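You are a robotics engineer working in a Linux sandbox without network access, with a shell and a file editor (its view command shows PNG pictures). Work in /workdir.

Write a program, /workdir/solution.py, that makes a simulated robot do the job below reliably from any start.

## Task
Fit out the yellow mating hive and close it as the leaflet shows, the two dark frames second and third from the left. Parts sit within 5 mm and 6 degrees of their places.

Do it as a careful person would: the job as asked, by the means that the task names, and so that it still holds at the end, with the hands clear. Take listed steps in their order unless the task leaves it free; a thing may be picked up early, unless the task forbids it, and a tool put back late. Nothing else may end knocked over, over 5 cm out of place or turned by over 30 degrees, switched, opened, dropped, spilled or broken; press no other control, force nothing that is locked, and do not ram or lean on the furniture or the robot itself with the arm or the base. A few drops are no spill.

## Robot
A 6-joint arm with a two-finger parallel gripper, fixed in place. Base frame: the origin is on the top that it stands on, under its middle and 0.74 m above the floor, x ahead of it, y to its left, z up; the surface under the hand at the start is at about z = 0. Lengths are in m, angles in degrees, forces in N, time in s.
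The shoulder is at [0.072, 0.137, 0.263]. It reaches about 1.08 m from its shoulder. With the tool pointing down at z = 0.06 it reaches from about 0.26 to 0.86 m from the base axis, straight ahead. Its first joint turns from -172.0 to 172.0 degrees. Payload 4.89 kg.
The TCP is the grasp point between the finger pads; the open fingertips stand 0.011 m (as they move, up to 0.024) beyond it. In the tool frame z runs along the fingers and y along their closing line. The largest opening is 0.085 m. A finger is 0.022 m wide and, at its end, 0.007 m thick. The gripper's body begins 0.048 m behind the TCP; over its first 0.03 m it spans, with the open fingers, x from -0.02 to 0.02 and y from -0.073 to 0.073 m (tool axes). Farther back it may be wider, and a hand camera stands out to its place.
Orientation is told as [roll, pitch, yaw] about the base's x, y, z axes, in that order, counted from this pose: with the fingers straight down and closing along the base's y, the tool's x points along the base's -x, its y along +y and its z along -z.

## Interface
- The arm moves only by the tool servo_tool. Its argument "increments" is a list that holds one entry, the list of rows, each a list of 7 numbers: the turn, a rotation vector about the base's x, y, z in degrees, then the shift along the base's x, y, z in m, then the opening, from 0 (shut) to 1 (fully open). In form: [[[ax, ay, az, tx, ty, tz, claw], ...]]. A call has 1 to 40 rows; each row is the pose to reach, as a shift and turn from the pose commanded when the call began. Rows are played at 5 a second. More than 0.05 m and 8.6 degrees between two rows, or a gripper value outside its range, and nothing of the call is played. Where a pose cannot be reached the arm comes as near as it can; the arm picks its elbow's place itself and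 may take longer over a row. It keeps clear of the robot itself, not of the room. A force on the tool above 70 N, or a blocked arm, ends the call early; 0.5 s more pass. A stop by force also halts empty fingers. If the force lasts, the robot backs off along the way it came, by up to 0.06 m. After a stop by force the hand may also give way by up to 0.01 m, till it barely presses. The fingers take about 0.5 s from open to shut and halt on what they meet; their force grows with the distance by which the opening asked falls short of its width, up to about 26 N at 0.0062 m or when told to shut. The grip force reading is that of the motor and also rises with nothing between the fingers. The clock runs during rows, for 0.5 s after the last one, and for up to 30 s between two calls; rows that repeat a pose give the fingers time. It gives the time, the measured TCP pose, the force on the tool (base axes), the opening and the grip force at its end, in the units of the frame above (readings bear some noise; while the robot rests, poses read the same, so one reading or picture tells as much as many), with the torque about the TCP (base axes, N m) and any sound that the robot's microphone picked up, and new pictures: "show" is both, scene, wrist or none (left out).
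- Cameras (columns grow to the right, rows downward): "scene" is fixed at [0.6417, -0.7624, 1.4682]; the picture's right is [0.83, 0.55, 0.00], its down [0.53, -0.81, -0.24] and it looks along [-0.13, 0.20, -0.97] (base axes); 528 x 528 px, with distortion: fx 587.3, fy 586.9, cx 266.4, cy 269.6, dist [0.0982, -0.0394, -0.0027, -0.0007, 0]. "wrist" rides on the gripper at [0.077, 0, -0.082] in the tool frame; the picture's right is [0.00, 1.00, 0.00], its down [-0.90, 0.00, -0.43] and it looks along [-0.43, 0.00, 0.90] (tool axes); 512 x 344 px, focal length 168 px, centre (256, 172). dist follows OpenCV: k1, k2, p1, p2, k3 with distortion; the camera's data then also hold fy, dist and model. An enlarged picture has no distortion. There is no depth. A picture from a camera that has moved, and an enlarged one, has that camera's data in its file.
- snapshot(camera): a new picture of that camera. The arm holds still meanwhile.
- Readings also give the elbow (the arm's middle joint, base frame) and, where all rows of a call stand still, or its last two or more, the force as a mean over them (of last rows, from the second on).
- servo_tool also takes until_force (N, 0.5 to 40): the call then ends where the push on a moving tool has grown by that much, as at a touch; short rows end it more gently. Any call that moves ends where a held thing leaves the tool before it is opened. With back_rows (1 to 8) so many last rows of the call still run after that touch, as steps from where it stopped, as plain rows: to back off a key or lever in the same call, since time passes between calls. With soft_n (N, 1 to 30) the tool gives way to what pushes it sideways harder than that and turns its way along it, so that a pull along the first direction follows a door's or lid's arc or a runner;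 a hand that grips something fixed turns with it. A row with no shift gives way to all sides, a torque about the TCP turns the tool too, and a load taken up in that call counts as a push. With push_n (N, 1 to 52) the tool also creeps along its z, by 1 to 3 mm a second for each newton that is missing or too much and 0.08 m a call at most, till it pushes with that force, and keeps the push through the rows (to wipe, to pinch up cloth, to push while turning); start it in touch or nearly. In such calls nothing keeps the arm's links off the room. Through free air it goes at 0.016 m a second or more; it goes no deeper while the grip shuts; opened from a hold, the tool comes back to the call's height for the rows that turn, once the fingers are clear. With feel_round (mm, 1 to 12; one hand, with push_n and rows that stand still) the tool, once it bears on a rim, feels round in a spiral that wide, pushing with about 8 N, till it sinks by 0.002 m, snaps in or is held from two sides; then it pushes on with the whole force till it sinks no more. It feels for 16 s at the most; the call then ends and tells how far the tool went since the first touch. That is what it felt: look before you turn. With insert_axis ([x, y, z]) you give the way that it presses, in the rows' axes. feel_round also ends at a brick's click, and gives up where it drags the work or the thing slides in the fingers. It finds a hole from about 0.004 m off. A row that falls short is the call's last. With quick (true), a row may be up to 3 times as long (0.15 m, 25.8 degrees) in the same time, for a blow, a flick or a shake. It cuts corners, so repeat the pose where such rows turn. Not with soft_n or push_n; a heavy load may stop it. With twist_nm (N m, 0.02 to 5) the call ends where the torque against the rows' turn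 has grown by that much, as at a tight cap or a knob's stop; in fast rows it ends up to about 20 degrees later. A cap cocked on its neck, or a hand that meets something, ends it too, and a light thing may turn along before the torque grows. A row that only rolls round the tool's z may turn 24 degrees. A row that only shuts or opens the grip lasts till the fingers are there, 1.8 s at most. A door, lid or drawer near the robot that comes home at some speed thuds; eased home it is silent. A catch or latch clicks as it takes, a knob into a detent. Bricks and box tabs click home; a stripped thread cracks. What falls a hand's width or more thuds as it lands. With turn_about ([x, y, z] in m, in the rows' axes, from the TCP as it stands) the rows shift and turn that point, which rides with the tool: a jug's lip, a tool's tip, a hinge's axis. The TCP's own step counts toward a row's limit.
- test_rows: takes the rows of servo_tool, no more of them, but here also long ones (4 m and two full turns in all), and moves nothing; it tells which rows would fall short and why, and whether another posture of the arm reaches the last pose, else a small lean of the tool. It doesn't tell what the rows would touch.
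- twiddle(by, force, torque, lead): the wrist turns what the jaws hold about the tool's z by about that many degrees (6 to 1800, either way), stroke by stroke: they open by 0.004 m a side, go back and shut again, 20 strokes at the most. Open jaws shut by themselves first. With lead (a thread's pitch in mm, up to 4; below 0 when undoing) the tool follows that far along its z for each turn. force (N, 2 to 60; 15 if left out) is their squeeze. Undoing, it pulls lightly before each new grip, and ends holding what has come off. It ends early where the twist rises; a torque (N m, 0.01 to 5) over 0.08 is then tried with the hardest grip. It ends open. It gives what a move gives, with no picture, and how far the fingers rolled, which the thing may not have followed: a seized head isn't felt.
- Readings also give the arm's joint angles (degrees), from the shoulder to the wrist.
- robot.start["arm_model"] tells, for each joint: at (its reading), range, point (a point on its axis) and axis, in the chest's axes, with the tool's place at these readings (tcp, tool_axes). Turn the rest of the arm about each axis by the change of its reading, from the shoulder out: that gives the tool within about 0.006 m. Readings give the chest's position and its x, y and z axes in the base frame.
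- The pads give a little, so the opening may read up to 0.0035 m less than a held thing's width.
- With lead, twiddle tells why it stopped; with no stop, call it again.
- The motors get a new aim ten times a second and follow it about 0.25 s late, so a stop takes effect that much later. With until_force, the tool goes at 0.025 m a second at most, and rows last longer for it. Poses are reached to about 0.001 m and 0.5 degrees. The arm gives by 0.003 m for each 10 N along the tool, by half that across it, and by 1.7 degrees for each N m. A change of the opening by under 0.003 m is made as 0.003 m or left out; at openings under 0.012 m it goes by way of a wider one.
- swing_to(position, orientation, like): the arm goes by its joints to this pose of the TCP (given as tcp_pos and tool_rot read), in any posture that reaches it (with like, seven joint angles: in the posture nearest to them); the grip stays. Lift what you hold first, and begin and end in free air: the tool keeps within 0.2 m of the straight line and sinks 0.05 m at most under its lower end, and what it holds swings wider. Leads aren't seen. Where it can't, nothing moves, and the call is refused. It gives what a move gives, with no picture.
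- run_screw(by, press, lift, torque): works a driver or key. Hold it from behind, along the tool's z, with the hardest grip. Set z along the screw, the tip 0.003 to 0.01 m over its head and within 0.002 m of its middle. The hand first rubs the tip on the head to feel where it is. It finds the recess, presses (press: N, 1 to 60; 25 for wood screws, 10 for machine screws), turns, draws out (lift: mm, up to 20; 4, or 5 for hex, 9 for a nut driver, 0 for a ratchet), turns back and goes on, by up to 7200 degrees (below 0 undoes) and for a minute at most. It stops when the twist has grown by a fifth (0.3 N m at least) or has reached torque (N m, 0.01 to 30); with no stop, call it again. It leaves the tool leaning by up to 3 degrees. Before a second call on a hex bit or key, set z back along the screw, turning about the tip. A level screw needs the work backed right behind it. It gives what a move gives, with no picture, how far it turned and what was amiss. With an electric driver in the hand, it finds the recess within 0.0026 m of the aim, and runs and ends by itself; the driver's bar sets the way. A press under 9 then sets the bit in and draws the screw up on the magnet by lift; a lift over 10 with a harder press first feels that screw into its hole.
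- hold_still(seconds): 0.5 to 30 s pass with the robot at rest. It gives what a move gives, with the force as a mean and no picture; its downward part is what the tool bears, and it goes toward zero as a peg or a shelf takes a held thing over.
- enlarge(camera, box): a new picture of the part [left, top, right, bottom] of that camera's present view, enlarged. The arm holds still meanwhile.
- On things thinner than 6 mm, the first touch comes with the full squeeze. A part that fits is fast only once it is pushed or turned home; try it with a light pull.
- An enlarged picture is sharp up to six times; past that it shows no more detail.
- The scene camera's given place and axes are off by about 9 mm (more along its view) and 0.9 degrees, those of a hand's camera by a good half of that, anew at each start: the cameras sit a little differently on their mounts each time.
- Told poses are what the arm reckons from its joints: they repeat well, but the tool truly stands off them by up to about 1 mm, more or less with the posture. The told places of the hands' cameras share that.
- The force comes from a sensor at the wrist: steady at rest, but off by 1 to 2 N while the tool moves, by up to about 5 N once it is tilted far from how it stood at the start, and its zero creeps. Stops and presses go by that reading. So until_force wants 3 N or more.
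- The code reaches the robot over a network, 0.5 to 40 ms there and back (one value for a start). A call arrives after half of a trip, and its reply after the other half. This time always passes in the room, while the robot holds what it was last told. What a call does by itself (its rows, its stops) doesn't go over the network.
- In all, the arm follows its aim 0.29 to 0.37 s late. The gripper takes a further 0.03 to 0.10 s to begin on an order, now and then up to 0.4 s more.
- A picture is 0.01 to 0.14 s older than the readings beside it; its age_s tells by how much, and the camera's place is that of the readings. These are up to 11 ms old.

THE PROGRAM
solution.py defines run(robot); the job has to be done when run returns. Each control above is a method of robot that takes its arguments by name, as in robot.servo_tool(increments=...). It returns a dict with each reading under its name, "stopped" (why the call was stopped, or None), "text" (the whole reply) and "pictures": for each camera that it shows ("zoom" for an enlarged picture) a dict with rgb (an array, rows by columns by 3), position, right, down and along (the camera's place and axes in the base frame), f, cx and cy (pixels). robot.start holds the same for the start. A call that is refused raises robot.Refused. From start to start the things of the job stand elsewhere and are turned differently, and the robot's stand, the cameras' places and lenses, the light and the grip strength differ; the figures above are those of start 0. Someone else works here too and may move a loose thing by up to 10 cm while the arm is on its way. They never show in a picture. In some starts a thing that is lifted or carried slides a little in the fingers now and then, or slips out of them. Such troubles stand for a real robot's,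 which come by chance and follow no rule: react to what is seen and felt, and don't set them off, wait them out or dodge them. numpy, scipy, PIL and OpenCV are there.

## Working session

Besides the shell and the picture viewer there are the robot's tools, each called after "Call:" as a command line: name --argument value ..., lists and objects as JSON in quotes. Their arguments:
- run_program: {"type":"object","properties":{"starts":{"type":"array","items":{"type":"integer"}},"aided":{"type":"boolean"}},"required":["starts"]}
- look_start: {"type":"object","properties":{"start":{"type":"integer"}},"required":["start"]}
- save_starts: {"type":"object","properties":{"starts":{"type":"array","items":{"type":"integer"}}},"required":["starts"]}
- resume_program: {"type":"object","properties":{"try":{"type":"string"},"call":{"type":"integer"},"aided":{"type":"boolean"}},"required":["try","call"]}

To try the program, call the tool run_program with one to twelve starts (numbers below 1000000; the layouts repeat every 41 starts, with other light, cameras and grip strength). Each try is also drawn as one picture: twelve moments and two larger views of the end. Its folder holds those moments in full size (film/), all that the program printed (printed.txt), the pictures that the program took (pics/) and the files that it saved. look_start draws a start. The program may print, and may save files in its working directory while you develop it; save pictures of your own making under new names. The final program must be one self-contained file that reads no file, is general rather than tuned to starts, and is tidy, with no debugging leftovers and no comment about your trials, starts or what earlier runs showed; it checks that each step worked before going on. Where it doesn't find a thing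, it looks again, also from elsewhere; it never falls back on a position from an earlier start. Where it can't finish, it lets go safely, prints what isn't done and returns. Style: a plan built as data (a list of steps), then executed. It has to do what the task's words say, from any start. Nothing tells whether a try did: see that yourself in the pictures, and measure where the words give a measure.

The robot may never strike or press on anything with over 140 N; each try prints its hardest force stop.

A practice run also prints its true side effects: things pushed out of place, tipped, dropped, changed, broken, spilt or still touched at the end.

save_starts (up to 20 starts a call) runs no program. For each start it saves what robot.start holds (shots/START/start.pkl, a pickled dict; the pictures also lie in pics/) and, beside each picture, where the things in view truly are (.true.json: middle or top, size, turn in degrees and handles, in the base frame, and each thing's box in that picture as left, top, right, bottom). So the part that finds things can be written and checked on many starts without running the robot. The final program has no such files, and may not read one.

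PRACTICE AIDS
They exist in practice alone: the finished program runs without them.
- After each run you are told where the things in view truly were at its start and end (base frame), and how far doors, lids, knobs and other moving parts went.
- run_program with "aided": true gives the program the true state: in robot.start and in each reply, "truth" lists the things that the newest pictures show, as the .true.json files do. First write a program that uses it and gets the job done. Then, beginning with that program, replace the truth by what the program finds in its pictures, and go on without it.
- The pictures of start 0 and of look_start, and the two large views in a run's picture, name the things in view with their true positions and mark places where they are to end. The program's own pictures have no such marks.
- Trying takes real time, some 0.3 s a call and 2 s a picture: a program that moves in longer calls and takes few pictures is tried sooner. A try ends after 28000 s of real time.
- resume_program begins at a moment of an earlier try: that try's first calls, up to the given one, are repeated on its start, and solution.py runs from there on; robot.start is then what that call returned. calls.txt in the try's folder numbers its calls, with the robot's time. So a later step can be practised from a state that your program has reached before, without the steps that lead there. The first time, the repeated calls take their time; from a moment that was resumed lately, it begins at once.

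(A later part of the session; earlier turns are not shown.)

```bash
cd /workdir && cat src/i_things.py src/j_find.py src/k_choose.py
```

```text
# ---------------------------------------------------------------- the things, and where to hold them

Grip = namedtuple("Grip", "pose width cost")
LEANS = (0, -12, 12, -22, 22, -32, 32)
ALL_ROUND = tuple(range(-180, 180, 15))


def grips(point, across, width, depths, leans=LEANS, cost=0.0, slant=0):
    """Grips that close along the heading `across`, with the fingertips `depths` past the point (mm).

    The tool leans about its closing line; the first of the depths costs least.
    """
    frame = shift(*np.multiply(point, MM)) @ turn("z", across - 90) @ turn("x", slant) @ DOWN
    return [Grip(frame @ turn("y", lean) @ shift(z=depth * MM - fingertip(width * MM)) @ turn("z", side), width * MM,
                 cost + 0.3 * rank)
            for (rank, depth), lean, side in itertools.product(enumerate(depths), leans, (0, 180))]


def round_grips(top, width, depths):
    return [grip for across in range(0, 180, 15) for grip in grips((0, 0, top), across, width, depths)]


def bar_grips(top, width):
    """Grips on a frame's top bar; those from which the camera sees the frame's foot cost least."""
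    return [grip._replace(cost=grip.cost + (grip.pose[2, 0] > -0.15)) for grip in grips((0, 0, top), 0, width, (11, 8, 6))]


HANDLE_LEANS = LEANS + (-42, 42)
SLIDE_GRIPS = (grips((0, -18, 43), 0, 15, (6, 3), range(-100, 101, 10))
               + [grip for z in (40, 47, 28) for grip in grips((0, -2.4, z), 0, 50, (7, 4), ALL_ROUND, cost=0.5)])
UPRIGHT = (np.eye(4),)
FALLEN = tuple(turn(axis, tilt) for axis in "xy" for tilt in (-90, -55, -25, 25, 55, 90)) + (turn("x", 180),)
HIVE_LIFT = 0.001
FURNISHINGS = ("hive", "basin", "leaflet", "parts board", "frame rack")
HANGING = ("excluder", "pale frame", "dark frame")

# `turns`: in how many positions about its upright axis it is alike; `plain`: the quality of a good match;
# `near`: the thing it is first looked for by; `floor`: the height it is likely to rest at.
Kind = namedtuple("Kind", "shape count turns plain near floor grips attitudes", defaults=((), UPRIGHT))
KINDS = {
    "hive": Kind(HIVE, 1, 1, 0.36, None, HIVE_LIFT),
    "leaflet": Kind(LEAFLET, 1, 1, 0.48, None, 0.0, grips((0, 54.7, 264.6), 90, 3.3, (30,), (0, -20, 20), slant=-30)),
    "basin": Kind(BASIN, 1, 2, 0.35, None, 0.0),
    "roof": Kind(ROOF, 1, 2, 0.6, None, 0.008, grips((0, 0, 62), 90, 18, (13, 11, 9))),
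    "crown board": Kind(CROWN, 1, 1, 0.55, None, 0.008, grips((2, 0, 22), 90, 16, (12, 10, 8), HANDLE_LEANS)
                        + grips((7, 0, 22), 0, 54, (12, 10, 8), HANDLE_LEANS, cost=1.0)),
    "parts board": Kind(TRAY, 1, 1, 0.45, "crown board", 0.0),
    "feeder": Kind(FEEDER, 1, 2, 0.58, "parts board", 0.008, grips((0, 0, 96), 90, 10, (22, 14))),
    "candy block": Kind(CANDY, 2, 2, 0.62, "parts board", 0.006, grips((0, 0, 89.7), 0, 28.4, (20, 14, 10, 7))),
    "queen cage": Kind(CAGE, 1, 12, 0.6, "parts board", 0.006, round_grips(58, 22, (12, 9))),
    "entrance slide": Kind(SLIDE, 1, 1, 0.6, "parts board", 0.006, SLIDE_GRIPS,
                           tuple(turn("x", tilt) for tilt in (0, 30, 55, -90, 180))),
    "cork": Kind(CORK, 1, 12, 0.6, "parts board", 0.006, round_grips(21, 32, (13, 10, 7))),
    "excluder": Kind(EXCLUDER, 1, 2, 0.52, "roof", 0.010, bar_grips(94, 12)),
    "frame rack": Kind(RACK, 1, 1, 0.35, "excluder", 0.0),
    "pale frame": Kind(PALE_FRAME, 3, 2, 0.44, "frame rack", 0.016, bar_grips(88, 16)),
    "dark frame": Kind(DARK_FRAME, 2, 2, 0.32, "frame rack", 0.016, bar_grips(88, 16)),
}


class Thing:
    """One thing on the table. Its pose is None while it is not found; once seated it rides with the hive."""

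    def __init__(self, name):
        self.name, self.kind, self.shape = name, KINDS[name], KINDS[name].shape
        self.looks, self.pose, self.seat = self.shape, None, None

    @property
    def middle(self):
        return apply(self.pose, self.shape.middle)

    def corners(self, margin=0.0):
        """The corners of a box round the thing."""
        return apply(self.pose, list(itertools.product(*zip(self.shape.low - margin, self.shape.high + margin))))

    def twins(self, pose):
        return [pose @ turn("z", 360 * k / self.kind.turns) for k in range(self.kind.turns)]

    def error(self, pose):
        """How far it is from a pose: a distance and an angle."""
        turned = min(np.linalg.norm(rotation_between(self.pose, twin)) for twin in self.twins(pose))
        angle = angle_between(self.pose[:3, 2], pose[:3, 2]) if self.kind.turns > 2 else turned
        return np.linalg.norm(self.middle - apply(pose, self.shape.middle)), angle


# ---------------------------------------------------------------- finding the things

SURE, FAIR = 0.8, 0.55
TABLE_QUARTERS = [(0.3, 0.3, 0.1), (0.7, 0.2, 0.0), (0.7, -0.25, 0.0), (0.3, -0.3, 0.0)]


def best_of(matches):
    return max(matches, key=lambda match: match.quality, default=Match(None, 0.0))


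def judge(bench, thing, pose, views, reach):
    """Fit a thing from a first guess. A good match has a quality near 1; wrong colours lower it."""
    shape = thing.looks
    others = bench.bodies(thing, *bench.riders(thing))
    if thing.name in FURNISHINGS or thing.seat is not None or len(views) < 2:
        lift, tilt = 0.3, 0.2
    else:
        lift, tilt = 3, 10 if shape is SLIDE or angle_between(pose[:3, 2], UP) > 4 else 1.5
    match = fit(shape, pose, views, (reach / MM, reach / MM, lift, tilt, tilt, 8), reach, others)
    return Match(match.pose, match.quality / thing.kind.plain * min(1, cover(shape, match.pose, views, others) / 0.55))


def seek(bench, thing, views, centre, span, attitudes):
    """The best match of a thing within `span` of `centre`."""
    filled = bench.riders(thing)
    most = 4 + 2 * thing.kind.count + len(attitudes) + 4 * (span > 0.4)
    guesses = [guess for shape in [thing.looks] + [SHEET] * (thing is bench.leaflet)
               for guess in search(shape, attitudes, views, centre, span, thing.kind.floor, most)
               if not filled or angle_between(guess[:3, 0], thing.pose[:3, 0]) < 90]
    solid = [body for body in bench.bodies(thing) if thing is not bench.hive and body[0] not in (TRAY, RACK, CROWN)]

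    def trial(guess):
        pose, quality = judge(bench, thing, guess, views, np.clip(thing.shape.radius / 8, 0.006, 0.02))
        return Match(pose, quality * (0.4 if any(overlap(thing.shape, pose, *body) for body in solid) else 1))

    matches = sorted(map(trial, guesses), key=lambda match: -match.quality)
    flips = (0, 180) if thing.kind.turns == 1 and not filled else (0,)
    return best_of(matches + [trial(match.pose @ turn("z", flip)) for match in matches[:2] for flip in flips])


def recognise(bench, thing, views, centre=None, span=0.13, attitudes=None):
    """Find a thing in the views, where it was or within `span` of `centre`. Tells whether it was found."""
    if not views:
        return False
    match = best_of([] if thing.pose is None else [judge(bench, thing, thing.pose, views, 0.005)])
    if match.quality < SURE:
        other = seek(bench, thing, views, thing.middle if centre is None else centre, span,
                     attitudes or thing.kind.attitudes)
        match = other if other.quality > 1.15 * match.quality or match.quality < FAIR else match
    if match.quality > FAIR:
        bench.settle(thing, match.pose)
    return match.quality > FAIR


def find_rack(bench, views):
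    """Place the rack, which is hard to see, by the things that hang in it."""
    rack, hung = bench.first("frame rack"), [thing for thing in bench.known() if thing.name in HANGING]
    rack.pose = None
    guesses = [shift(*thing.middle[:2]) @ turn("z", heading(thing.pose[:3, 0]) + side) @ shift(-notch * MM)
               for thing in hung[:1] for side in (0, 180) for notch in RACK_NOTCHES]
    held = [sum(abs(apply(inverse(guess), thing.middle)[0]) < 0.125 for thing in hung) for guess in guesses]
    rack.pose = best_of([judge(bench, rack, guess, views, 0.003)
                         for guess, count in zip(guesses, held) if count == max(held)]).pose


def spot_in_table(bench, thing, views):
    """Search the views for a thing by its neighbour, or else all over the table."""
    neighbour = bench.first(thing.kind.near) if thing.kind.near else None
    if thing.shape is RACK:
        find_rack(bench, views)
    elif neighbour not in bench.known() or not recognise(bench, thing, views, neighbour.middle, 0.3):
        recognise(bench, thing, views, (0.5, 0.0), 0.65)


def area(centre, span):
    return np.array(list(itertools.product(*((middle - span, middle + span) for middle in centre[:2]), (0, 0.1))))


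def locate(bench, thing, count=2):
    """Look at a thing closely. If it is not where it was, look round there, and then all over the table."""
    subject = [thing, *bench.riders(thing)]
    attitudes = thing.kind.attitudes + FALLEN * (thing.name not in FURNISHINGS)
    start = next((one.middle for one in (thing, bench.first(thing.kind.near or "hive")) if one.pose is not None), None)
    for centre, span, extra in ((start, 0, 0), (start, 0.14, 1), (start, 0.28, 1), ((0.55, 0.0), 0.5, 2)):
        if centre is None or (thing.pose is None and not span):
            continue
        if span:
            views = bench.look_at(area(centre, span), count + extra, subject)
            if not recognise(bench, thing, views, centre, span + 0.08, attitudes):
                continue
        for _ in range(2):
            before = thing.middle
            views = bench.look_at(thing.corners(0.015), count + extra, subject)
            if not recognise(bench, thing, views, attitudes=attitudes if span else None):
                break
            if np.linalg.norm(thing.middle - before) < 0.02:
                return views
    raise Trouble(f"the {thing.name} was not found")


def calibrate(bench, views=()):
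    """Learn how the camera sits on its mount: from the open finger pads, and from views of the hive."""
    blend = copy.copy(bench.wide_views[0])
    blend.rgb, blend.blurs = np.median([view.rgb for view in bench.wide_views], axis=0), {}
    (_, tool), *blend.foreground = blend.foreground
    for reach in (0.008, 0.003):
        bench.camera.certainty = Camera.AS_MOUNTED
        fit(OPEN_PADS, tool, [blend], [0.05] * 6, reach, calibrate=True)
    if views:
        pose = shift(z=HIVE_LIFT - bench.hive.pose[2, 3]) @ bench.hive.pose
        match = fit(HIVE, pose, views, (10, 10, 0.3, 0.05, 0.05, 4), 0.006, bench.bodies(bench.hive), calibrate=True)
        bench.settle(bench.hive, match.pose)


def survey(bench):
    """Look over the table from high up. The base stays still, as its shoulder might sweep the leaflet."""
    arm = bench.arm
    ready = arm.pose.copy()
    ready[:3, 3] = apply(shift(*HUB) @ turn("z", arm.joints[0]), (0.42, SIDE_STEP, 0.21))
    arm.move(ready, 0.15)
    arm.straighten_wrist()
    for stations in (((0.40, 0.6), (0.58, 0.45)), ((0.5, 0.55), (0.3, 0.5))):
        for order, station in zip((1, -1), stations):
            bench.wide_views += [bench.overlook(*station, np.array(target)) for target in TABLE_QUARTERS[::order]]
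        spot_things(bench)
        if bench.hive.pose is not None and bench.leaflet.pose is not None:
            return
    if bench.hive.pose is None:
        locate(bench, bench.hive)


def spot_things(bench):
    """Find in the wide views what shows in them; the frames are left for a closer look."""
    bench.camera.balance(bench.wide_views)
    calibrate(bench)
    for thing in bench.things:
        if thing.pose is None and thing.name not in ("dark frame", "pale frame"):
            spot_in_table(bench, thing, bench.wide_views)
        if thing is bench.hive and thing.pose is not None:
            calibrate(bench, bench.wide_views)


def take_stock(bench):
    """Look closely at the hive and at both boards."""
    views = bench.look_at(bench.hive.corners(0.02), 4, [bench.hive])
    if not recognise(bench, bench.hive, views):
        views = locate(bench, bench.hive, 4)
    bench.camera.balance(views + bench.wide_views)
    calibrate(bench, views + bench.wide_views[::2])
    for names in (("crown board", "parts board", "feeder", "candy block", "queen cage", "entrance slide", "cork"),
                  ("roof", "excluder", "frame rack", "pale frame", "dark frame")):
        group = [thing for name in names for thing in bench.things if thing.name == name]
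        known = [thing.corners(0.03) for thing in group if thing.pose is not None and thing.shape is not TRAY]
        views = bench.look_at(np.vstack(known), 3, group) if known else []
        for thing in group:
            if thing.pose is None or thing.shape is RACK or not recognise(bench, thing, views):
                thing.pose = None
                spot_in_table(bench, thing, views)
    for thing in bench.things:
        if thing.pose is None and thing.name not in FURNISHINGS:
            locate(bench, thing)
    find_rack(bench, views + bench.wide_views)


# ---------------------------------------------------------------- choosing grips and places

STAND_OFF, LET_GO = 0.065, 0.006
Transfer = namedtuple("Transfer", "cost grip opening rise spot drop")


class Spot(namedtuple("Spot", "base pose way")):
    """A place for a part in the frame of the `base` thing, or on the table; `way` leads there, in mm from it."""

    def poses(self, drop=0.0):
        frame = np.eye(4) if self.base is None else self.base.pose
        return [frame @ shift(*np.multiply(offset, MM)) @ self.pose for offset in (*self.way, (0, 0, drop / MM))]


def at(x, y, z, yaw=0):
    return shift(x * MM, y * MM, z * MM) @ turn("z", yaw)


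def tightness(clearance):
    return 0.5 * max(0.0, 0.007 / clearance - 1) if clearance > 0.0008 else np.inf


def slant_cost(tool):
    return (angle_between(tool[:3, 2], (0, 0, -1)) / 40) ** 1.5


def backed_off(tool):
    return [tool @ shift(z=-distance) for distance in (0, 0.008, 0.02, 0.04, STAND_OFF)]


def hand_gap(room, opening, tools):
    return min(room.gap_to(hand(opening), tool, 0.007) for tool in tools)


def within_reach(bench, room, tools):
    joints = [joints_for(tool) for tool in tools]
    return (all(angles is not None for angles in joints) and np.ptp(joints, axis=0).max() < 90
            and all(room.gap_to_arm(angles, [(hand(0.04), np.eye(4))]) > 0.002 for angles in joints)
            and room.lets_turn(bench.arm.joints[0], joints[0][0]))


def fits_round(shape, grip, opening):
    """Whether the fingers, this far open, get to their place without touching the part."""
    return all(gap(hand(opening), tool, shape, np.eye(4), 0.002) > 0.0007 for tool in backed_off(grip.pose)[:4])


def pick_cost(bench, room, shape, pose, grip, rise):
    """What it costs to take a part with this grip, and how far to open for it."""
    tool = pose @ grip.pose
    lifted = [shift(z=rise * share) @ tool for share in (0, 0.3, 1)]
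    if not within_reach(bench, room, [tool, backed_off(tool)[-1], lifted[-1]]) or not fits_round(shape, grip, grip.width + 0.003):
        return np.inf, None
    shut = hand_gap(room, grip.width, lifted)
    options = []
    for play in (0.012, 0.007, 0.004, 0.0025) if shut > 0.0008 else ():
        opening = grip.width + 2 * play
        if fits_round(shape, grip, opening):
            options.append((tightness(min(shut, hand_gap(room, opening, backed_off(tool)))) + tightness(play), opening))
            if options[-1][0] == 0:
                break
    return min(options, default=(np.inf, None))


def place_cost(bench, room, grip, spot):
    """What it costs to set a part down with this grip, and how far above its place to let go."""
    tools = [pose @ grip.pose for pose in spot.poses()]
    if not within_reach(bench, room, [tools[-1], tools[0], backed_off(tools[-1])[-1]]):
        return np.inf, None
    options = []
    for drop in (0.0, 0.002, 0.004, 0.006, 0.009, 0.012, 0.015):
        if options and min(options)[0] < 200 * drop:
            break
        tools = [pose @ grip.pose for pose in spot.poses(drop)]
        way = [*tools, *(shift(z=height) @ tools[-1] for height in (0.01, 0.025))]
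        clearance = min(hand_gap(room, grip.width, way), hand_gap(room, grip.width + LET_GO, backed_off(tools[-1])) + 0.001)
        options.append((tightness(clearance) + 200 * drop, drop))
    return min(options)


def best_transfer(bench, thing, pose, spots, without=(), limit=12.0):
    """The cheapest way to carry a thing from a pose to one of the spots with one grip, or None."""
    room = Room(bench.bodies(thing, *without))
    rise = next((rise for rise in (0.03, 0.06) if thing.name not in HANGING
                 and room.gap_to(thing.shape, shift(z=rise) @ pose) > 0.012), 0.11)
    spots = [spot._replace(pose=twin) for spot in spots for twin in thing.twins(spot.pose)]
    options = []
    for number, grip in enumerate(thing.kind.grips):
        start = joints_for(pose @ grip.pose)
        for spot in spots if start is not None else ():
            tool = spot.poses()[-1] @ grip.pose
            end = joints_for(tool)
            if end is not None:
                cost = grip.cost + slant_cost(pose @ grip.pose) + slant_cost(tool) + np.abs(end - start).max() / 500
                options.append((cost + max(abs(start[5]), abs(end[5]), 140) / 30 - 140 / 30, number, spot))
    best, picks = None, {}
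    for cost, number, spot in sorted(options, key=lambda option: option[0]):
        grip = thing.kind.grips[number]
        if cost > limit:
            break
        if number not in picks:
            picks[number] = pick_cost(bench, room, thing.shape, pose, grip, rise)
        if cost + picks[number][0] < limit:
            placing, drop = place_cost(bench, room, grip, spot)
            if cost + picks[number][0] + placing < limit:
                best = Transfer(cost + picks[number][0] + placing, grip, picks[number][1], rise, spot, drop)
                limit = 0.8 * best.cost - 0.1
    return best


def free_spots(bench, thing, attitudes=UPRIGHT, count=4):
    """Places on the table or a board with room all round, the roomiest and handiest first."""
    bodies = bench.bodies(thing)
    table = Delaunay(np.vstack([apply(pose, shape.corners)[:, :2] for shape, pose in bodies]))
    grid = np.mgrid[-0.2:1.1:0.02, -0.8:0.8:0.02, 1:2].transpose(1, 2, 3, 0)[:, :, 0]
    points = grid.reshape(-1, 3)
    heights = np.max([np.zeros(len(points))] + [1 - shape.cast(apply(inverse(pose), points), np.tile(-pose[2, :3], (len(points), 1)))[0]
                                                for shape, pose in bodies + [(STAND, np.eye(4))]], axis=0)
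    heights[table.find_simplex(points[:, :2]) < 0] = 1
    heights = heights.reshape(grid.shape[:2])
    footprint = np.hypot(*(thing.shape.high - thing.shape.low)[:2]) / 2
    flat = sum(0.02 * distance_transform_edt(np.abs(heights - level) < 0.004) for level in (0.0, 0.008))
    room = 0.02 * distance_transform_edt(heights < 0.012)
    score = np.where(flat > footprint + 0.015, np.minimum(room - footprint, 0.08), -1)
    score = score - 0.1 * np.abs(np.linalg.norm(grid[..., :2] - HUB[:2], axis=2) - 0.55)
    spots = []
    for _ in range(count):
        i, j = np.unravel_index(score.argmax(), score.shape)
        if score[i, j] > -0.5:
            spots += [Spot(None, shift(*grid[i, j, :2], heights[i, j]) @ turn("z", yaw) @ resting(thing.shape, attitude), [(0, 0, 25)])
                      for attitude in attitudes for yaw in range(0, 360 // thing.kind.turns, 45)]
        score[max(0, i - 4):i + 5, max(0, j - 4):j + 5] = -1
    return spots


def rests(bench, thing):
    """Places to set a part down at, in order to take it with another grip."""
    if thing.shape is not SLIDE:
        return free_spots(bench, thing)
    hooked_on_walls = [Spot(bench.hive, at(73, side * 45.9, SPACER_Z - 34.3, 90 + 90 * side), [(0, -4 * side, 46), (0, 0, 12)])
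                       for side in (1, -1)]
    return hooked_on_walls + free_spots(bench, thing, [turn("x", 56)], 2)


def next_transfer(bench, thing, spot):
    """What to carry next, and how, to get the thing to the spot: itself, maybe by way of a rest, or what blocks it."""
    direct = best_transfer(bench, thing, thing.pose, [spot])
    if direct and direct.cost < 7:
        return thing, direct
    for rest in rests(bench, thing):
        second = best_transfer(bench, thing, rest.poses()[-1], [spot], limit=direct.cost - 1 if direct else 10)
        first = second and best_transfer(bench, thing, thing.pose, [rest], limit=direct.cost - second.cost if direct else 12)
        if first:
            return thing, first
    if direct:
        return thing, direct
    places = thing.middle, spot.poses()[-1][:3, 3]
    loose = [other for other in bench.things if other.kind.grips and other.pose is not None and other.seat is None
             and other not in (thing, bench.leaflet)]
    for other in sorted(loose, key=lambda other: other.shape.distance(apply(inverse(other.pose), places)).min())[:3]:
        if best_transfer(bench, thing, thing.pose, [spot, *rests(bench, thing)[:8]], [other]):
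            aside = best_transfer(bench, other, other.pose, free_spots(bench, other))
            if aside:
                return other, aside
    raise Trouble(f"no way was found to take the {thing.name}")
```

```bash
cd /workdir && cat src/l_hands.py src/m_leaflet.py src/z_main.py; cat mock.py mk.sh exp/log.py
```

```text
# ---------------------------------------------------------------- taking and setting down

TOUCH = 4.0
NUDGES = [(0, 0), (0, 0), (1.2, 0), (-1.2, 0), (0, 1.2), (0, -1.2)]


def go_to(bench, tool):
    joints = joints_for(tool)
    if joints is None or not bench.travel(joints):
        raise Trouble("no free way was found for the arm")


def holds(bench, width):
    return max(width - 0.005, 0.001) < bench.arm.width < width + 0.003


def take(bench, thing, transfer):
    """Look once more from just above, reach in by feel, shut the fingers and lift."""
    arm, grip, planned = bench.arm, transfer.grip, thing.pose
    arm.opening = transfer.opening
    go_to(bench, backed_off(planned @ grip.pose)[-1])
    if not recognise(bench, thing, [bench.picture(thing.corners(0.03))]):
        raise Trouble(f"the {thing.name} is not where it was")
    distance, angle = thing.error(planned)
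    if distance > 0.006 or angle > 6:
        raise Trouble(f"the {thing.name} has moved")
    tool = nearest_twin(thing, thing.pose, planned) @ grip.pose
    if arm.follow(backed_off(tool)[::-4], 0.022, until_force=TOUCH) and np.linalg.norm((arm.pose - tool)[:3, 3]) > 0.003:
        raise Trouble(f"the hand met something on its way to the {thing.name}")
    arm.set_fingers(0)
    if not holds(bench, grip.width):
        raise Trouble(f"the fingers missed the {thing.name}")
    bench.load, bench.load_pose, bench.load_width = thing, inverse(grip.pose), grip.width
    if arm.move(shift(z=transfer.rise) @ arm.pose, 0.022, until_force=12) or not holds(bench, grip.width):
        raise Trouble(f"the {thing.name} did not come up")


def nearest_twin(thing, pose, like):
    """The pose, turned as near to `like` as the thing's symmetry allows."""
    if thing.kind.turns > 2:
        return pose @ turn("z", heading((inverse(pose) @ like)[:3, 0]))
    return min(thing.twins(pose), key=lambda twin: np.linalg.norm(rotation_between(twin, like)))


def study_load(bench, views):
    """See how the part sits between the fingers; it may have slid down or swung since it was taken."""
    tool, load, others = bench.arm.pose, bench.load, bench.bodies()
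    down = -UP @ tool[:3, :3]
    pivot = tool @ shift(z=fingertip(bench.load_width) - 0.005) @ turn("y", heading(down[[2, 0]]))

    def trial(slide, swing, leeway, reach):
        guess = pivot @ turn("y", swing) @ shift(z=slide) @ inverse(pivot) @ tool @ bench.load_pose
        pose, quality = fit(load.shape, guess, views, leeway, reach, others, pivot)
        return Match(pose, quality / load.kind.plain)

    best = trial(0, 0, (1, 0.5, 1.5, 0.5, 2, 0.5), 0.003)
    if best.quality < 1.1:
        slipped = best_of([trial(slide, swing, (2, 0.5, 4, 0.5, 8, 0.5), 0.005)
                           for slide in (0, 0.006) for swing in (0, -10, 10, -22, 22)])
        best = slipped if slipped.quality > 1.15 * best.quality else best
    if best.quality < 0.4:
        raise Trouble(f"the {load.name} is not seen in the hand")
    bench.load_pose = inverse(tool) @ best.pose


def line_up(bench, spot):
    """Hold the load over the spot, and see both in the same pictures."""
    arm, load = bench.arm, bench.load
    for _ in range(4):
        hover = spot.poses()[0] @ inverse(bench.load_pose)
        go_to(bench, vantage(bench, hover, spot.base))
        here = apply(arm.pose @ bench.load_pose, load.shape.corners)
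        views = [bench.picture(np.vstack([here, apply(spot.poses()[-1], load.shape.corners)]))]
        if spot.base is not None:
            views.append(bench.picture(spot.base.corners(0.01)))
        study_load(bench, views)
        if spot.base is not None:
            if not recognise(bench, bench.hive, views):
                raise Trouble("the hive is not where it was")
            if spot.base is not bench.hive:
                spot.base.pose = judge(bench, spot.base, spot.base.pose, views, 0.002).pose
        better = spot.poses()[0] @ inverse(bench.load_pose)
        if np.linalg.norm((better - hover)[:3, 3]) < 0.006 and np.linalg.norm(rotation_between(better, hover)) < 4:
            return
    raise Trouble(f"the {load.name} could not be lined up")


def vantage(bench, hover, base):
    """The hover pose, or one beside it if the load would hide what it is to go on."""
    if base is None or bench.load.shape.radius < 0.1:
        return hover
    room = Room(bench.bodies())
    options = [shift(z=0.06) @ shift(*(side * unit(hover[:3, 1] * [1, 1, 0]) - back * unit(hover[:3, 3] * [1, 1, 0]))) @ hover
               for back in (0, 0.1) for side in (-0.14, 0.14)]
    return next((tool for tool in options if joints_for(tool) is not None
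                 and room.clearance(joints_for(tool), bench.carried()) > 0.02), hover)


def set_down(bench, transfer):
    """Lower the load by feel till it sits on its spot; where it catches, lift it and line it up anew."""
    arm, thing, spot = bench.arm, bench.load, transfer.spot
    for nudge in NUDGES:
        line_up(bench, spot)
        grip = Grip(inverse(bench.load_pose), bench.load_width, 0)
        cost, drop = place_cost(bench, Room(bench.bodies()), grip, spot)
        if cost == np.inf and np.linalg.norm((grip.pose - transfer.grip.pose)[:3, 3]) > 0.003:
            raise Trouble(f"the {thing.name} has shifted too far in the hand")
        drop = drop if cost < np.inf else transfer.drop
        tools = [at(*nudge, 0) @ pose @ grip.pose for pose in spot.poses(drop)]
        if np.linalg.norm((arm.pose - tools[0])[:3, 3]) > 0.012:
            go_to(bench, tools[0])
        stopped = (arm.follow([*tools[:-1], shift(z=0.006) @ tools[-1]], 0.012, until_force=TOUCH)
                   or arm.move(shift(z=0 if drop else -0.003) @ tools[-1], 0.006, until_force=TOUCH))
        if not holds(bench, bench.load_width):
            raise Trouble(f"the {thing.name} slipped out")
        if not stopped or arm.pose[2, 3] - tools[-1][2, 3] < 0.003:
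            let_go(bench)
            thing.pose = spot.poses()[-1]
            return
        arm.follow([tool for tool in tools[::-1] if tool[2, 3] > arm.pose[2, 3]] or tools[:1], 0.03)
    raise Trouble(f"the {thing.name} would not go into its place")


def let_go(bench):
    arm = bench.arm
    bench.load.pose, bench.load = arm.pose @ bench.load_pose, None
    arm.set_fingers(bench.load_width + LET_GO)
    back_away(bench)


def back_away(bench):
    """Draw the hand back along its fingers, or upward where that is out of reach."""
    arm = bench.arm
    ways = [backed_off(arm.pose)[-1], shift(z=STAND_OFF) @ arm.pose, shift(z=STAND_OFF / 2) @ arm.pose]
    arm.move(next((tool for tool in ways if joints_for(tool) is not None), arm.pose), 0.025, until_force=8)


def recover(bench):
    """After trouble: put down what is still held, and get the hand clear."""
    arm, thing = bench.arm, bench.load
    if thing is not None and holds(bench, bench.load_width):
        room, grip = Room(bench.bodies()), Grip(inverse(bench.load_pose), bench.load_width, 0)
        spots = [Spot(None, thing.pose, [(0, 0, 100)])] + rests(bench, thing)
        for spot in spots:
            cost, drop = place_cost(bench, room, grip, spot)
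            if cost < 6:
                return set_down(bench, Transfer(cost, grip, None, None, spot, drop))
        arm.move(shift(z=-0.2) @ arm.pose, 0.015, until_force=TOUCH)
        return let_go(bench)
    if thing is not None:
        below = arm.pose @ bench.load_pose
        thing.pose, bench.load = shift(z=thing.kind.floor - apply(below, thing.shape.corners)[:, 2].min()) @ below, None
    elif arm.opening < arm.width:
        arm.set_fingers(arm.width + LET_GO)
    if Room(bench.bodies()).clearance(arm.joints, bench.carried()) < 0.02:
        back_away(bench)
    return None


def sits_well(bench, thing, spot):
    """Check in the pictures that a part that was let go is on its spot."""
    views = [bench.picture(thing.corners(0.03))]
    for last in (False, True):
        match = judge(bench, thing, spot.poses()[-1], views, 0.004)
        thing.pose = match.pose
        distance, angle = thing.error(spot.poses()[-1])
        if match.quality > (0.4 if last else 0.65) and distance < 0.004 and angle < 5:
            found = inverse(spot.poses()[-1]) @ nearest_twin(thing, match.pose, spot.poses()[-1])
            thing.pose = spot.poses()[-1] @ shift(*found[:2, 3]) @ turn("z", heading(found[:3, 0]))
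            return True
        if not last:
            views += bench.look_at(np.vstack([thing.corners(), bench.hive.corners()]), 2, bench.things, views)
            recognise(bench, bench.hive, views[1:])
    return False


def install(bench, name, base, pose, way):
    """Bring one part of that name to its place in the hive."""
    spot = Spot(bench.first(base), pose, way)
    loose = [thing for thing in bench.things if thing.name == name and thing.seat is None]
    thing = min(loose, key=lambda one: getattr(len(loose) > 1 and best_transfer(bench, one, one.pose, [spot]), "cost", np.inf))
    trouble = Trouble(f"the {name} does not stay in its place")
    for _ in range(8):
        try:
            locate(bench, thing, 2 + (thing.shape is SLIDE))
            carried, transfer = next_transfer(bench, thing, spot)
            if carried is not thing:
                locate(bench, carried)
            take(bench, carried, transfer)
            set_down(bench, transfer)
            if carried is thing and transfer.spot.way is way and sits_well(bench, thing, transfer.spot):
                return bench.seat(thing)
        except Trouble as latest:
            trouble = latest
            print(f"Trying again: {trouble}.")
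            recover(bench)
            locate(bench, bench.hive)
    raise trouble


# ---------------------------------------------------------------- the leaflet, which stands in the shoulder's sweep

def arm_room(bench, pose):
    """The clearance of a leaflet in this pose from the shoulder and upper arm, as they reach for the parts."""
    parts = [thing.middle - HUB for thing in bench.things if thing.pose is not None and thing.kind.grips and thing is not bench.leaflet]
    leftmost = max(heading(part) - np.degrees(np.arcsin(SIDE_STEP / np.hypot(*part[:2]))) for part in parts)
    wire = apply(pose, SHEET.wire)
    sweep = min(capsule_gap(wire, *limbs([base, 0, 90, 90, 90, 0])[0]) for base in range(-60, 61, 4))
    reach = min(capsule_gap(wire, *limbs([leftmost + 2, lift, 30, 90, 90, 0])[1]) for lift in (50, 65, 80))
    return min(sweep, reach + 0.008)


def carry_leaflet(bench, target):
    """Lift the leaflet a little by its top edge and stand it at the target."""
    arm, leaflet = bench.arm, bench.leaflet
    room = Room(bench.bodies(leaflet))
    usable = [grip for grip in leaflet.kind.grips
              if within_reach(bench, Room(bench.bodies()), backed_off(leaflet.pose @ grip.pose)[::4])
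              and within_reach(bench, room, [target @ grip.pose, leaflet.pose @ grip.pose])]
    if not usable:
        raise Trouble("the leaflet is out of reach")
    grip = min(usable, key=lambda grip: slant_cost(leaflet.pose @ grip.pose) + abs(joints_for(leaflet.pose @ grip.pose)[5]) / 300)
    arm.opening = 0.04
    go_to(bench, backed_off(leaflet.pose @ grip.pose)[-1])
    arm.move(leaflet.pose @ grip.pose, 0.022, until_force=TOUCH)
    arm.set_fingers(0)
    if holds(bench, grip.width):
        grip = grip._replace(pose=inverse(leaflet.pose) @ arm.pose)
        arm.move(shift(z=0.01) @ arm.pose, 0.02)
        arm.move(shift(z=0.01) @ target @ grip.pose, 0.02, until_force=TOUCH + 1)
        arm.move(shift(z=(target @ grip.pose - arm.pose)[2, 3]) @ arm.pose, 0.01)
        leaflet.pose = arm.pose @ inverse(grip.pose)
    arm.set_fingers(0.04)
    back_away(bench)
    locate(bench, leaflet)


def make_room(bench):
    """Stand the leaflet back as little as lets the arm pass."""
    arm, leaflet = bench.arm, bench.leaflet
    if leaflet.pose is None:
        return
    if not Room(bench.bodies()).lets_turn(arm.joints[0], 45):
        print("The shoulder starts behind the leaflet and has to ease past it.")
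        bench.leaflet_home = leaflet.pose
        arm.swing(np.linspace(arm.joints, [45, *arm.joints[1:]], 60), 0.04)
    locate(bench, leaflet)
    room = Room(bench.bodies(leaflet))
    for _ in range(3):
        if arm_room(bench, leaflet.pose) > 0.004:
            return
        if bench.leaflet_home is None:
            bench.leaflet_home = leaflet.pose
        options = [(0.2 * np.hypot(x, y) - yaw / 5000, bench.leaflet_home @ shift(x, y) @ turn("z", yaw))
                   for x in np.arange(0, 0.13, 0.01) for y in np.arange(-0.03, 0.041, 0.01) for yaw in range(-28, 1, 4)]
        options = sorted(((cost - min(arm_room(bench, pose), 0.012) * 3, pose) for cost, pose in options), key=lambda option: option[0])
        least = min(0.008, room.gap_to(LEAFLET, leaflet.pose, table=False))
        carry_leaflet(bench, next((pose for _, pose in options if room.gap_to(LEAFLET, pose, table=False) >= least), leaflet.pose))


def restore_leaflet(bench):
    for _ in range(3):
        if bench.leaflet_home is None:
            return
        distance, angle = bench.leaflet.error(bench.leaflet_home)
        if distance < 0.025 and angle < 12:
            return
        locate(bench, bench.leaflet)
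        carry_leaflet(bench, bench.leaflet_home)


def stand_clear(bench):
    bench.arm.opening = FULL_OPENING
    bench.travel(np.array([bench.arm.joints[0], 0, 80, 80, 90, bench.arm.joints[5]]))


# ---------------------------------------------------------------- the plan

def hang(name, notch):
    return install, name, "hive", at(notch, 0, RIM_Z - KINDS[name].shape.solids[0][:, 2].min() / MM), [(0, 0, 100)]


# Each step: what it does, the function, and its arguments. A part's place is given in the frame of the
# thing that takes it, with the way there.
PLAN = [
    ("find the hive and its parts", survey),
    ("make room for the arm", make_room),
    ("take stock", take_stock),
    ("put the entrance slide in its guides", install, "entrance slide", "hive", at(ENTRANCE_X, -63.6, FLOOR_Z),
     [(0, -10, 48), (0, -0.4, 42)]),
    ("stand the feeder at the right end", install, "feeder", "hive", at(FEEDER_X, 0, FLOOR_Z), [(0, 0, 118)]),
    ("put a candy block in the feeder's front half", install, "candy block", "hive", at(FEEDER_X, -26, FLOOR_Z + 4), [(0, 0, 115)]),
    ("put a candy block in the feeder's back half", install, "candy block", "hive", at(FEEDER_X, 26, FLOOR_Z + 4), [(0, 0, 115)]),
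    ("hang the excluder beside the feeder", *hang("excluder", EXCLUDER_NOTCH)),
    ("hang a dark frame second from the left", *hang("dark frame", NOTCHES[1])),
    ("hang a dark frame third from the left", *hang("dark frame", NOTCHES[2])),
    ("hang a pale frame first from the left", *hang("pale frame", NOTCHES[0])),
    ("hang a pale frame fourth from the left", *hang("pale frame", NOTCHES[3])),
    ("hang a pale frame fifth from the left", *hang("pale frame", NOTCHES[4])),
    ("lay the crown board on, its big hole over the feeder", install, "crown board", "hive", at(0, 0, LEDGE_Z + 0.7), [(0, 0, 25)]),
    ("put the cork in the big hole", install, "cork", "crown board", at(BIG_HOLE_X, 0, 2), [(0, 0, 18)]),
    ("hang the queen cage in the small hole", install, "queen cage", "crown board", at(SMALL_HOLE_X, 0, -36), [(0, 0, 54)]),
    ("put the roof on", install, "roof", "hive", at(0, 0, 95), [(0, 0, 55)]),
]
TIDY_UP = [
    ("put the leaflet back", restore_leaflet),
    ("take the hand clear", stand_clear),
]


def execute(bench, steps):
    """Take the steps in their order, up to one that fails."""
    for number, (_, action, *arguments) in enumerate(steps):
        try:
            action(bench, *arguments)
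        except (Trouble, bench.robot.Refused) as trouble:
            print(f"Stopped: {trouble}. Not done: {'; '.join(step[0] for step in steps[number:])}.")
            return False
    return True


def run(robot):
    bench = Bench(robot)
    done = execute(bench, PLAN)
    if execute(bench, TIDY_UP) and done:
        print("The hive is fitted out and closed.")
# mock.py N...: the whole program on a kinematic stand-in, with sight replaced by the truth
from dv import *
import dv
G=dv.__dict__; import builtins; print=builtins.print
KNOWN={10:(302,313,46),13:(316,329,43),15:(287,359,41),24:(300,397,45),4:(310,320,44),22:(295,265,45)}
class Mock:
    class Refused(Exception): pass
    def __init__(s,st): s.start=st; s.q=np.delete(st['joint angles'],2); s.T=Arm(s).pose; s.w=0.085; s.t=0; s.hold=0; s.n=0; s.pics=0; s.top=0; s.bench=None
    def reply(s):
        return {'tcp_pos':s.T[:3,3].copy(),'tool_rot':Rotation.from_matrix((s.T@DOWN)[:3,:3]).as_euler('xyz',degrees=True),'grip_width':s.w,'joint angles':np.insert(s.q,2,0),'stopped':None,'ft_force':np.zeros(3),'torque':np.zeros(3)}
    def servo_tool(s,increments,**g):
        R=np.array(increments[0]); assert 1<=len(R)<=40; T0=s.T; s.n+=1
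        for r in R:
            T=T0.copy(); T[:3,:3]=Rotation.from_rotvec(r[:3],degrees=True).as_matrix()@T0[:3,:3]; T[:3,3]+=r[3:6]
            assert np.linalg.norm((T-s.T)[:3,3])<=0.05 and np.linalg.norm(rotation_between(s.T,T))<=8.6,'row too long'
            q=joints_for(T)
            if q is None: print('[unreachable row]',end='')
            elif s.q[4]>0:
                if np.abs(q-s.q).max()>25: print('[jump %.0f]'%np.abs(q-s.q).max(),end='')
                s.q=q
            s.T=T; s.t+=0.2
            b=s.bench
            if b and b.load: s.top=max(s.top,apply(T@b.load_pose,b.load.shape.corners)[:,2].min())
        s.w=max(R[-1,6]*0.085,s.hold if R[-1,6]==0 else 0); s.t+=0.5
        return s.reply()
    def swing_to(s,position,orientation,like): s.q=np.delete(like,2); s.T=tool_pose(s.q); return s.reply()
    def snapshot(s,**k):
        E=s.T@CAMERA_IN_TOOL; s.pics+=1; p=dict(rgb=np.zeros((344,512,3),np.uint8),f=168,cx=256,cy=172,position=E[:3,3],right=E[:3,0],down=E[:3,1],along=E[:3,2])
        return dict(pictures=dict(wrist=p,zoom=p))
    enlarge=snapshot
O={k:G[k] for k in('set_down','take','let_go','next_transfer','carry_leaflet')}
def play(s,change=None,steps=None):
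    tb=truth_bench(s); rb=Mock(pickle.load(open(f'shots/{s}/start.pkl','rb'))); b=rb.bench=Bench(rb); t0=time.time()
    for n,T in pickle.load(open('tmp/furn.pkl','rb'))[s].items(): tb.first(n).pose=shift(*T[:2,3])@turn('z',heading(T[:3,0]))
    rack=tb.first('frame rack'); ex=tb.first('excluder').pose; H=[t.middle for t in tb.known() if t.name in HANGING]
    rack.pose=shift(*np.mean(H,0)[:2])@turn('z',heading(ex[:3,0]))
    if apply(inverse(rack.pose),tb.first('roof').middle)[1]>0: rack.pose=rack.pose@turn('z',180)
    TR={t:u.pose for t,u in zip(b.things,tb.things)}
    if change: change(b,TR)
    def rec(bench,thing,views,*a,**k):
        if TR[thing] is None or not views: return False
        bench.settle(thing,TR[thing]); return True
    def take(bench,thing,tr): rb.hold=tr.grip.width; rb.top=0; O['take'](bench,thing,tr)
    def let_go(bench):
        th=bench.load; O['let_go'](bench); TR[th]=th.pose
        if rb.top>0.2: print('[high %.0f]'%(rb.top*1e3),end='')
    def sd(bench,tr):
        th=bench.load; O['set_down'](bench,tr); TR[th]=th.pose
    def nt(bench,thing,spot):
        t=time.time(); c,tr=O['next_transfer'](bench,thing,spot); sl=lambda T:angle_between(T[:3,2],(0,0,-1))
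        if tr.cost>3+4*(c.shape is CANDY or c.shape is PALE_FRAME) or tr.spot.way is not spot.way or time.time()-t>8: print('%s%s %.1f(%d,%d,o%d%s)%s'%(c.name[:3],'' if tr.spot.way is spot.way else '*' if tr.spot.base else '#',tr.cost,sl(c.pose@tr.grip.pose),sl(tr.spot.poses()[-1]@tr.grip.pose),(tr.opening-tr.grip.width)*500+.5,',d%d'%(tr.drop*1e3) if tr.drop else '','%.0fs'%(time.time()-t) if time.time()-t>8 else ''),end=' ',flush=True)
        return c,tr
    def cl(bench,target):
        rb.hold=0.003; T=bench.leaflet.pose; TR[bench.leaflet]=target; d=inverse(T)@target; print('L(%.0f,%.0f,%.0f)'%(*d[:2,3]*1e3,heading(d[:3,0])),end=' '); O['carry_leaflet'](bench,target)
    G.update(set_down=sd,print=lambda *a,**k:print(*[str(x)[:70] for x in a],end='|'),recognise=rec,take=take,let_go=let_go,next_transfer=nt,carry_leaflet=cl,study_load=lambda *a:0,calibrate=lambda *a:0,find_rack=lambda bench,v:rec(bench,bench.first('frame rack'),[1]),
             judge=lambda bench,thing,pose,*a:Match(TR[thing],1.0))
    Camera.balance=lambda *a:0
    print(s,end=': ',flush=True)
    ok=execute(b,PLAN if steps is None else steps(b,TR)); ok2=execute(b,TIDY_UP)
    print('OK' if ok and ok2 else 'FAIL','robot %.0fs calls %d pics %d cpu %.0fs'%(rb.t,rb.n,rb.pics,time.time()-t0),flush=True)
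if __name__=='__main__':
    for s in map(int,sys.argv[1:]): play(s)
# mk.sh "starts a" "starts b": the mock on two cores
export OMP_NUM_THREADS=1 OPENBLAS_NUM_THREADS=1; M=${M:-mock.py}
(timeout 570 python $M $1 > tmp/m1.txt 2>&1 & timeout 570 python $M $2 > tmp/m2.txt 2>&1; wait); cut -c1-${W:-330} tmp/m1.txt tmp/m2.txt | tail -40
# ---- dev tail: logging
import pickle as _pk, time as _tm, traceback as _tb
_KN={'mating hive body':'hive','pale wax frame':'pale frame','dark comb frame':'dark frame','bee candy block':'candy block','entrance slide':'entrance slide','hive feeder':'feeder','queen excluder':'excluder','crown board':'crown board','queen cage':'queen cage','feed hole cork':'cork','hive roof':'roof','mating hive leaflet':'leaflet'}
class _D: n=0; t=0.0; truth={}; views=[]; states=[]; t0=_tm.time(); f=None; bench=None; gains=None; resume=None; stop=None; last=None; cap=2200
def _log(*a):
    print('%4d %5.0f %5.0f'%(_D.n,_D.t,_tm.time()-_D.t0),*a,file=_D.f,flush=True)
def _f(a,k=1,p=1): return '['+' '.join(('%.'+str(p)+'f')%(x*k) for x in np.ravel(a))+']'
def _note_truth(r):
    new={}
    for t in r.get('truth') or []:
        if t['name'] in _KN and 'centre' in t: new.setdefault(_KN[t['name']],[]).append(t)
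    if r.get('pictures') or _D.n==0:
        for n,ts in new.items():
            old=[o for o in _D.truth.get(n,[]) if all(np.linalg.norm(np.subtract(o['centre'],t['centre']))>0.01 for t in ts)]
            for t in ts:
                t['n']=_D.n; b=_D.bench
                if b and _D.truth.get(n) and not (b.load and b.load.name==n):
                    o=min(_D.truth[n],key=lambda o:np.linalg.norm(np.subtract(o['centre'],t['centre']))); d=np.subtract(t['centre'],o['centre'])
                    if np.linalg.norm(d)>0.004 and _D.last!=n: _log(' MOVED',n,_f(d,1e3,0),'yaw',o.get('yaw'),t.get('yaw'),'tilt',t.get('tilt'),'since',o['n'])
            _D.truth[n]=(ts+old)[:KINDS[n].count+(KINDS[n].count>1)]
def _err(thing,pose=None):
    pose=thing.pose if pose is None else pose
    ts=_D.truth.get(thing.name)
    if not ts or pose is None: return ''
    m=apply(pose,thing.shape.middle); t=min(ts,key=lambda t:np.linalg.norm(m-t['centre']))
    per=360/thing.kind.turns
    dy=(heading(pose[:3,0])-t.get('yaw',np.nan)+per/2)%per-per/2
    return 'err%s%s dyaw %.1f tilt %.1f/%.1f'%('' if t['n']>=_D.n-1 else '(old)',_f(m-t['centre'],1e3),dy if thing.kind.turns<3 else 0,angle_between(pose[:3,2],(0,0,1)),t.get('tilt',np.nan))
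class _Robot:
    def __init__(s,r): s.r=r; s.start=r.start; s.Refused=r.Refused; _note_truth(r.start)
    def __getattr__(s,name):
        def call(**k):
            _D.n+=1
            if _tm.time()-_D.t0>_D.cap: raise RuntimeError('dev time cap')
            r=getattr(s.r,name)(**k); _D.t=r.get('time',_D.t); _note_truth(r)
            if name=='servo_tool':
                rows=np.array(k['increments'][0]); g={a:b for a,b in k.items() if a!='increments'}
                odd=[l for l in r['text'].split('\n') if not l.startswith('stopped') and any(w in l.lower() for w in ('sound','heard','leant','short','left the','slid','thud','click'))]
                _log('   servo',len(rows),_f(rows[-1,3:6],1e3,0),g or '','z %.1f'%(r['tcp_pos'][2]*1e3),'F',_f(r['ft_force']),'w %.1f g %.0f'%(r['grip_width']*1e3,r['grasp_force']),'STOP '+str(r['stopped']) if r.get('stopped') else '',*odd)
            return r
        return call
def _wrap(name,after=None,before=None,owner=None):
    old=getattr(owner,name) if owner else globals()[name]
    def new(*a,**k):
        if before: before(*a,**k)
        t=_tm.time(); r=old(*a,**k)
        if after: after(r,_tm.time()-t,*a,**k)
        return r
    if owner: setattr(owner,name,new)
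    else: globals()[name]=new
def _state(b):
    return dict(n=_D.n,things=[(t.name,t.pose,t.seat) for t in b.things],corr=b.camera.correction.copy(),gains=_D.gains,home=b.leaflet_home,opening=b.arm.opening,
                load=b.things.index(b.load) if b.load else None,load_pose=b.load_pose,load_width=b.load_width,tool=b.arm.pose,joints=b.arm.joints,width=b.arm.width,focal=b.camera.focal)
def _pic(v,dt,b,*a,**k):
    v.id=len(_D.views)
    _D.views.append(dict(png=cv2.imencode('.png',v.rgb)[1],f=v.focal,centre=v.centre,mount=v.mount,state=_state(b),truth={n:list(t) for n,t in _D.truth.items()}))
    _log('  pic',v.id,'zoom %.1f'%(v.focal/b.camera.focal),'eye',_f(v.mount[:3,3],1e3,0))
_wrap('picture',_pic,owner=Bench)
_wrap('make_palette',lambda r,dt,g:setattr(_D,'gains',g))
_Q=[]
_wrap('judge',lambda r,dt,*a,**k:_Q.append(r.quality))
_wrap('recognise',lambda r,dt,b,t,views,*a,**k:_log(' recognise',t.name,[v.id for v in views],r,'q',_f(_Q[:1]+sorted(_Q[1:])[::-1][:3],1,2),_f(t.middle,1e3,0) if t.pose is not None else None,_err(t),'%.0fs'%dt),lambda *a,**k:_Q.clear())
_F=[]
_wrap('fit',lambda r,dt,*a,**k:_F.append(r.quality))
_wrap('study_load',lambda r,dt,b,views:_log(' load',b.load.name,[v.id for v in views],'q',_f(_F[:1]+sorted(_F[1:])[::-1][:1],1,2),'moved',_f(apply(b.load_pose,b.load.shape.middle)-apply(_D.lp,b.load.shape.middle),1e3),_f(rotation_between(_D.lp,b.load_pose)),_err(b.load,b.arm.pose@b.load_pose)),lambda b,v:(_F.clear(),setattr(_D,'lp',b.load_pose)))
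_wrap('calibrate',lambda r,dt,b,*v:_log(' calibrate',_f(b.camera.correction[:3],1e3),_f(np.degrees(b.camera.correction[3:]),1,2),_err(b.hive)))
def _tr(r,dt,b,t,spot):
    c,tr=r; sl=lambda T:angle_between(T[:3,2],(0,0,-1))
    _log(' transfer',c.name,'to',tr.spot.base and tr.spot.base.name,'final' if tr.spot.way is spot.way else 'REST','cost %.1f lean %d,%d width %.1f open %.1f rise %d drop %d'%(tr.cost,sl(c.pose@tr.grip.pose),sl(tr.spot.poses()[-1]@tr.grip.pose),tr.grip.width*1e3,tr.opening*1e3,tr.rise*1e3,tr.drop*1e3),'grip',_f(tr.grip.pose[:3,3],1e3),'%.0fs'%dt)
_wrap('next_transfer',_tr)
_wrap('take',None,lambda b,t,*a:setattr(_D,'last',t.name))
for _n in ('take','set_down','line_up','let_go','recover','locate','carry_leaflet'):
    _wrap(_n,None,lambda b,*a,_n=_n,**k:_log(' >',_n,getattr(a[0],'name','') if a else ''))
_wrap('sits_well',lambda r,dt,b,t,spot:_log(' sits_well',t.name,r,'q',_f(_Q[-1:],1,2),'off',_f(t.error(spot.poses()[-1])[0],1e3),'%.1f'%t.error(spot.poses()[-1])[1],_err(t)))
_ti=Trouble.__init__
Trouble.__init__=lambda s,*a:(_ti(s,*a),_log(' TROUBLE',*a) if 'does not stay' not in a[0] else None)[0]
def run(robot):
    _D.f=open('log.txt','w'); robot=_Robot(robot); first=0
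    if _D.resume:
        S=_pk.loads(_D.resume); robot.start=dict(robot.start,pictures=dict(wrist=dict(rgb=np.zeros((344,512,3)),f=S['focal']))); _D.n=S['n']; first=S['step']
    b=_D.bench=Bench(robot)
    if _D.resume:
        for t,(n,p,s) in zip(b.things,S['things']): t.pose,t.seat=p,s
        b.hive.looks=joined([(HIVE,np.eye(4))]+[(t.shape,t.seat) for t in b.things if t.seat is not None])
        b.camera.correction=S['corr']; b.camera.palette=make_palette(S['gains']); b.leaflet_home=S['home']; b.arm.opening=S['opening']
    def marked(i,st):
        def act(b,*a):
            if _D.stop is not None and i>=_D.stop and i<len(PLAN): raise Trouble('dev stop')
            _D.states.append(dict(_state(b),step=i)); _log('STEP',i,st[0]); globals()[st[1].__name__](b,*a)
        return (st[0],act,*st[2:])
    try:
        done=execute(b,[marked(i,s) for i,s in enumerate(PLAN)][first:])
        if execute(b,[marked(i+len(PLAN),s) for i,s in enumerate(TIDY_UP)]) and done: print('ALL DONE')
    except Exception: print(_tb.format_exc()[-900:])
    finally:
        _pk.dump((_D.views,_D.states),open('log.pkl','wb')); print('calls',_D.n,'pics',len(_D.views),'robot s %.0f real s %.0f'%(_D.t,_tm.time()-_D.t0))
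```

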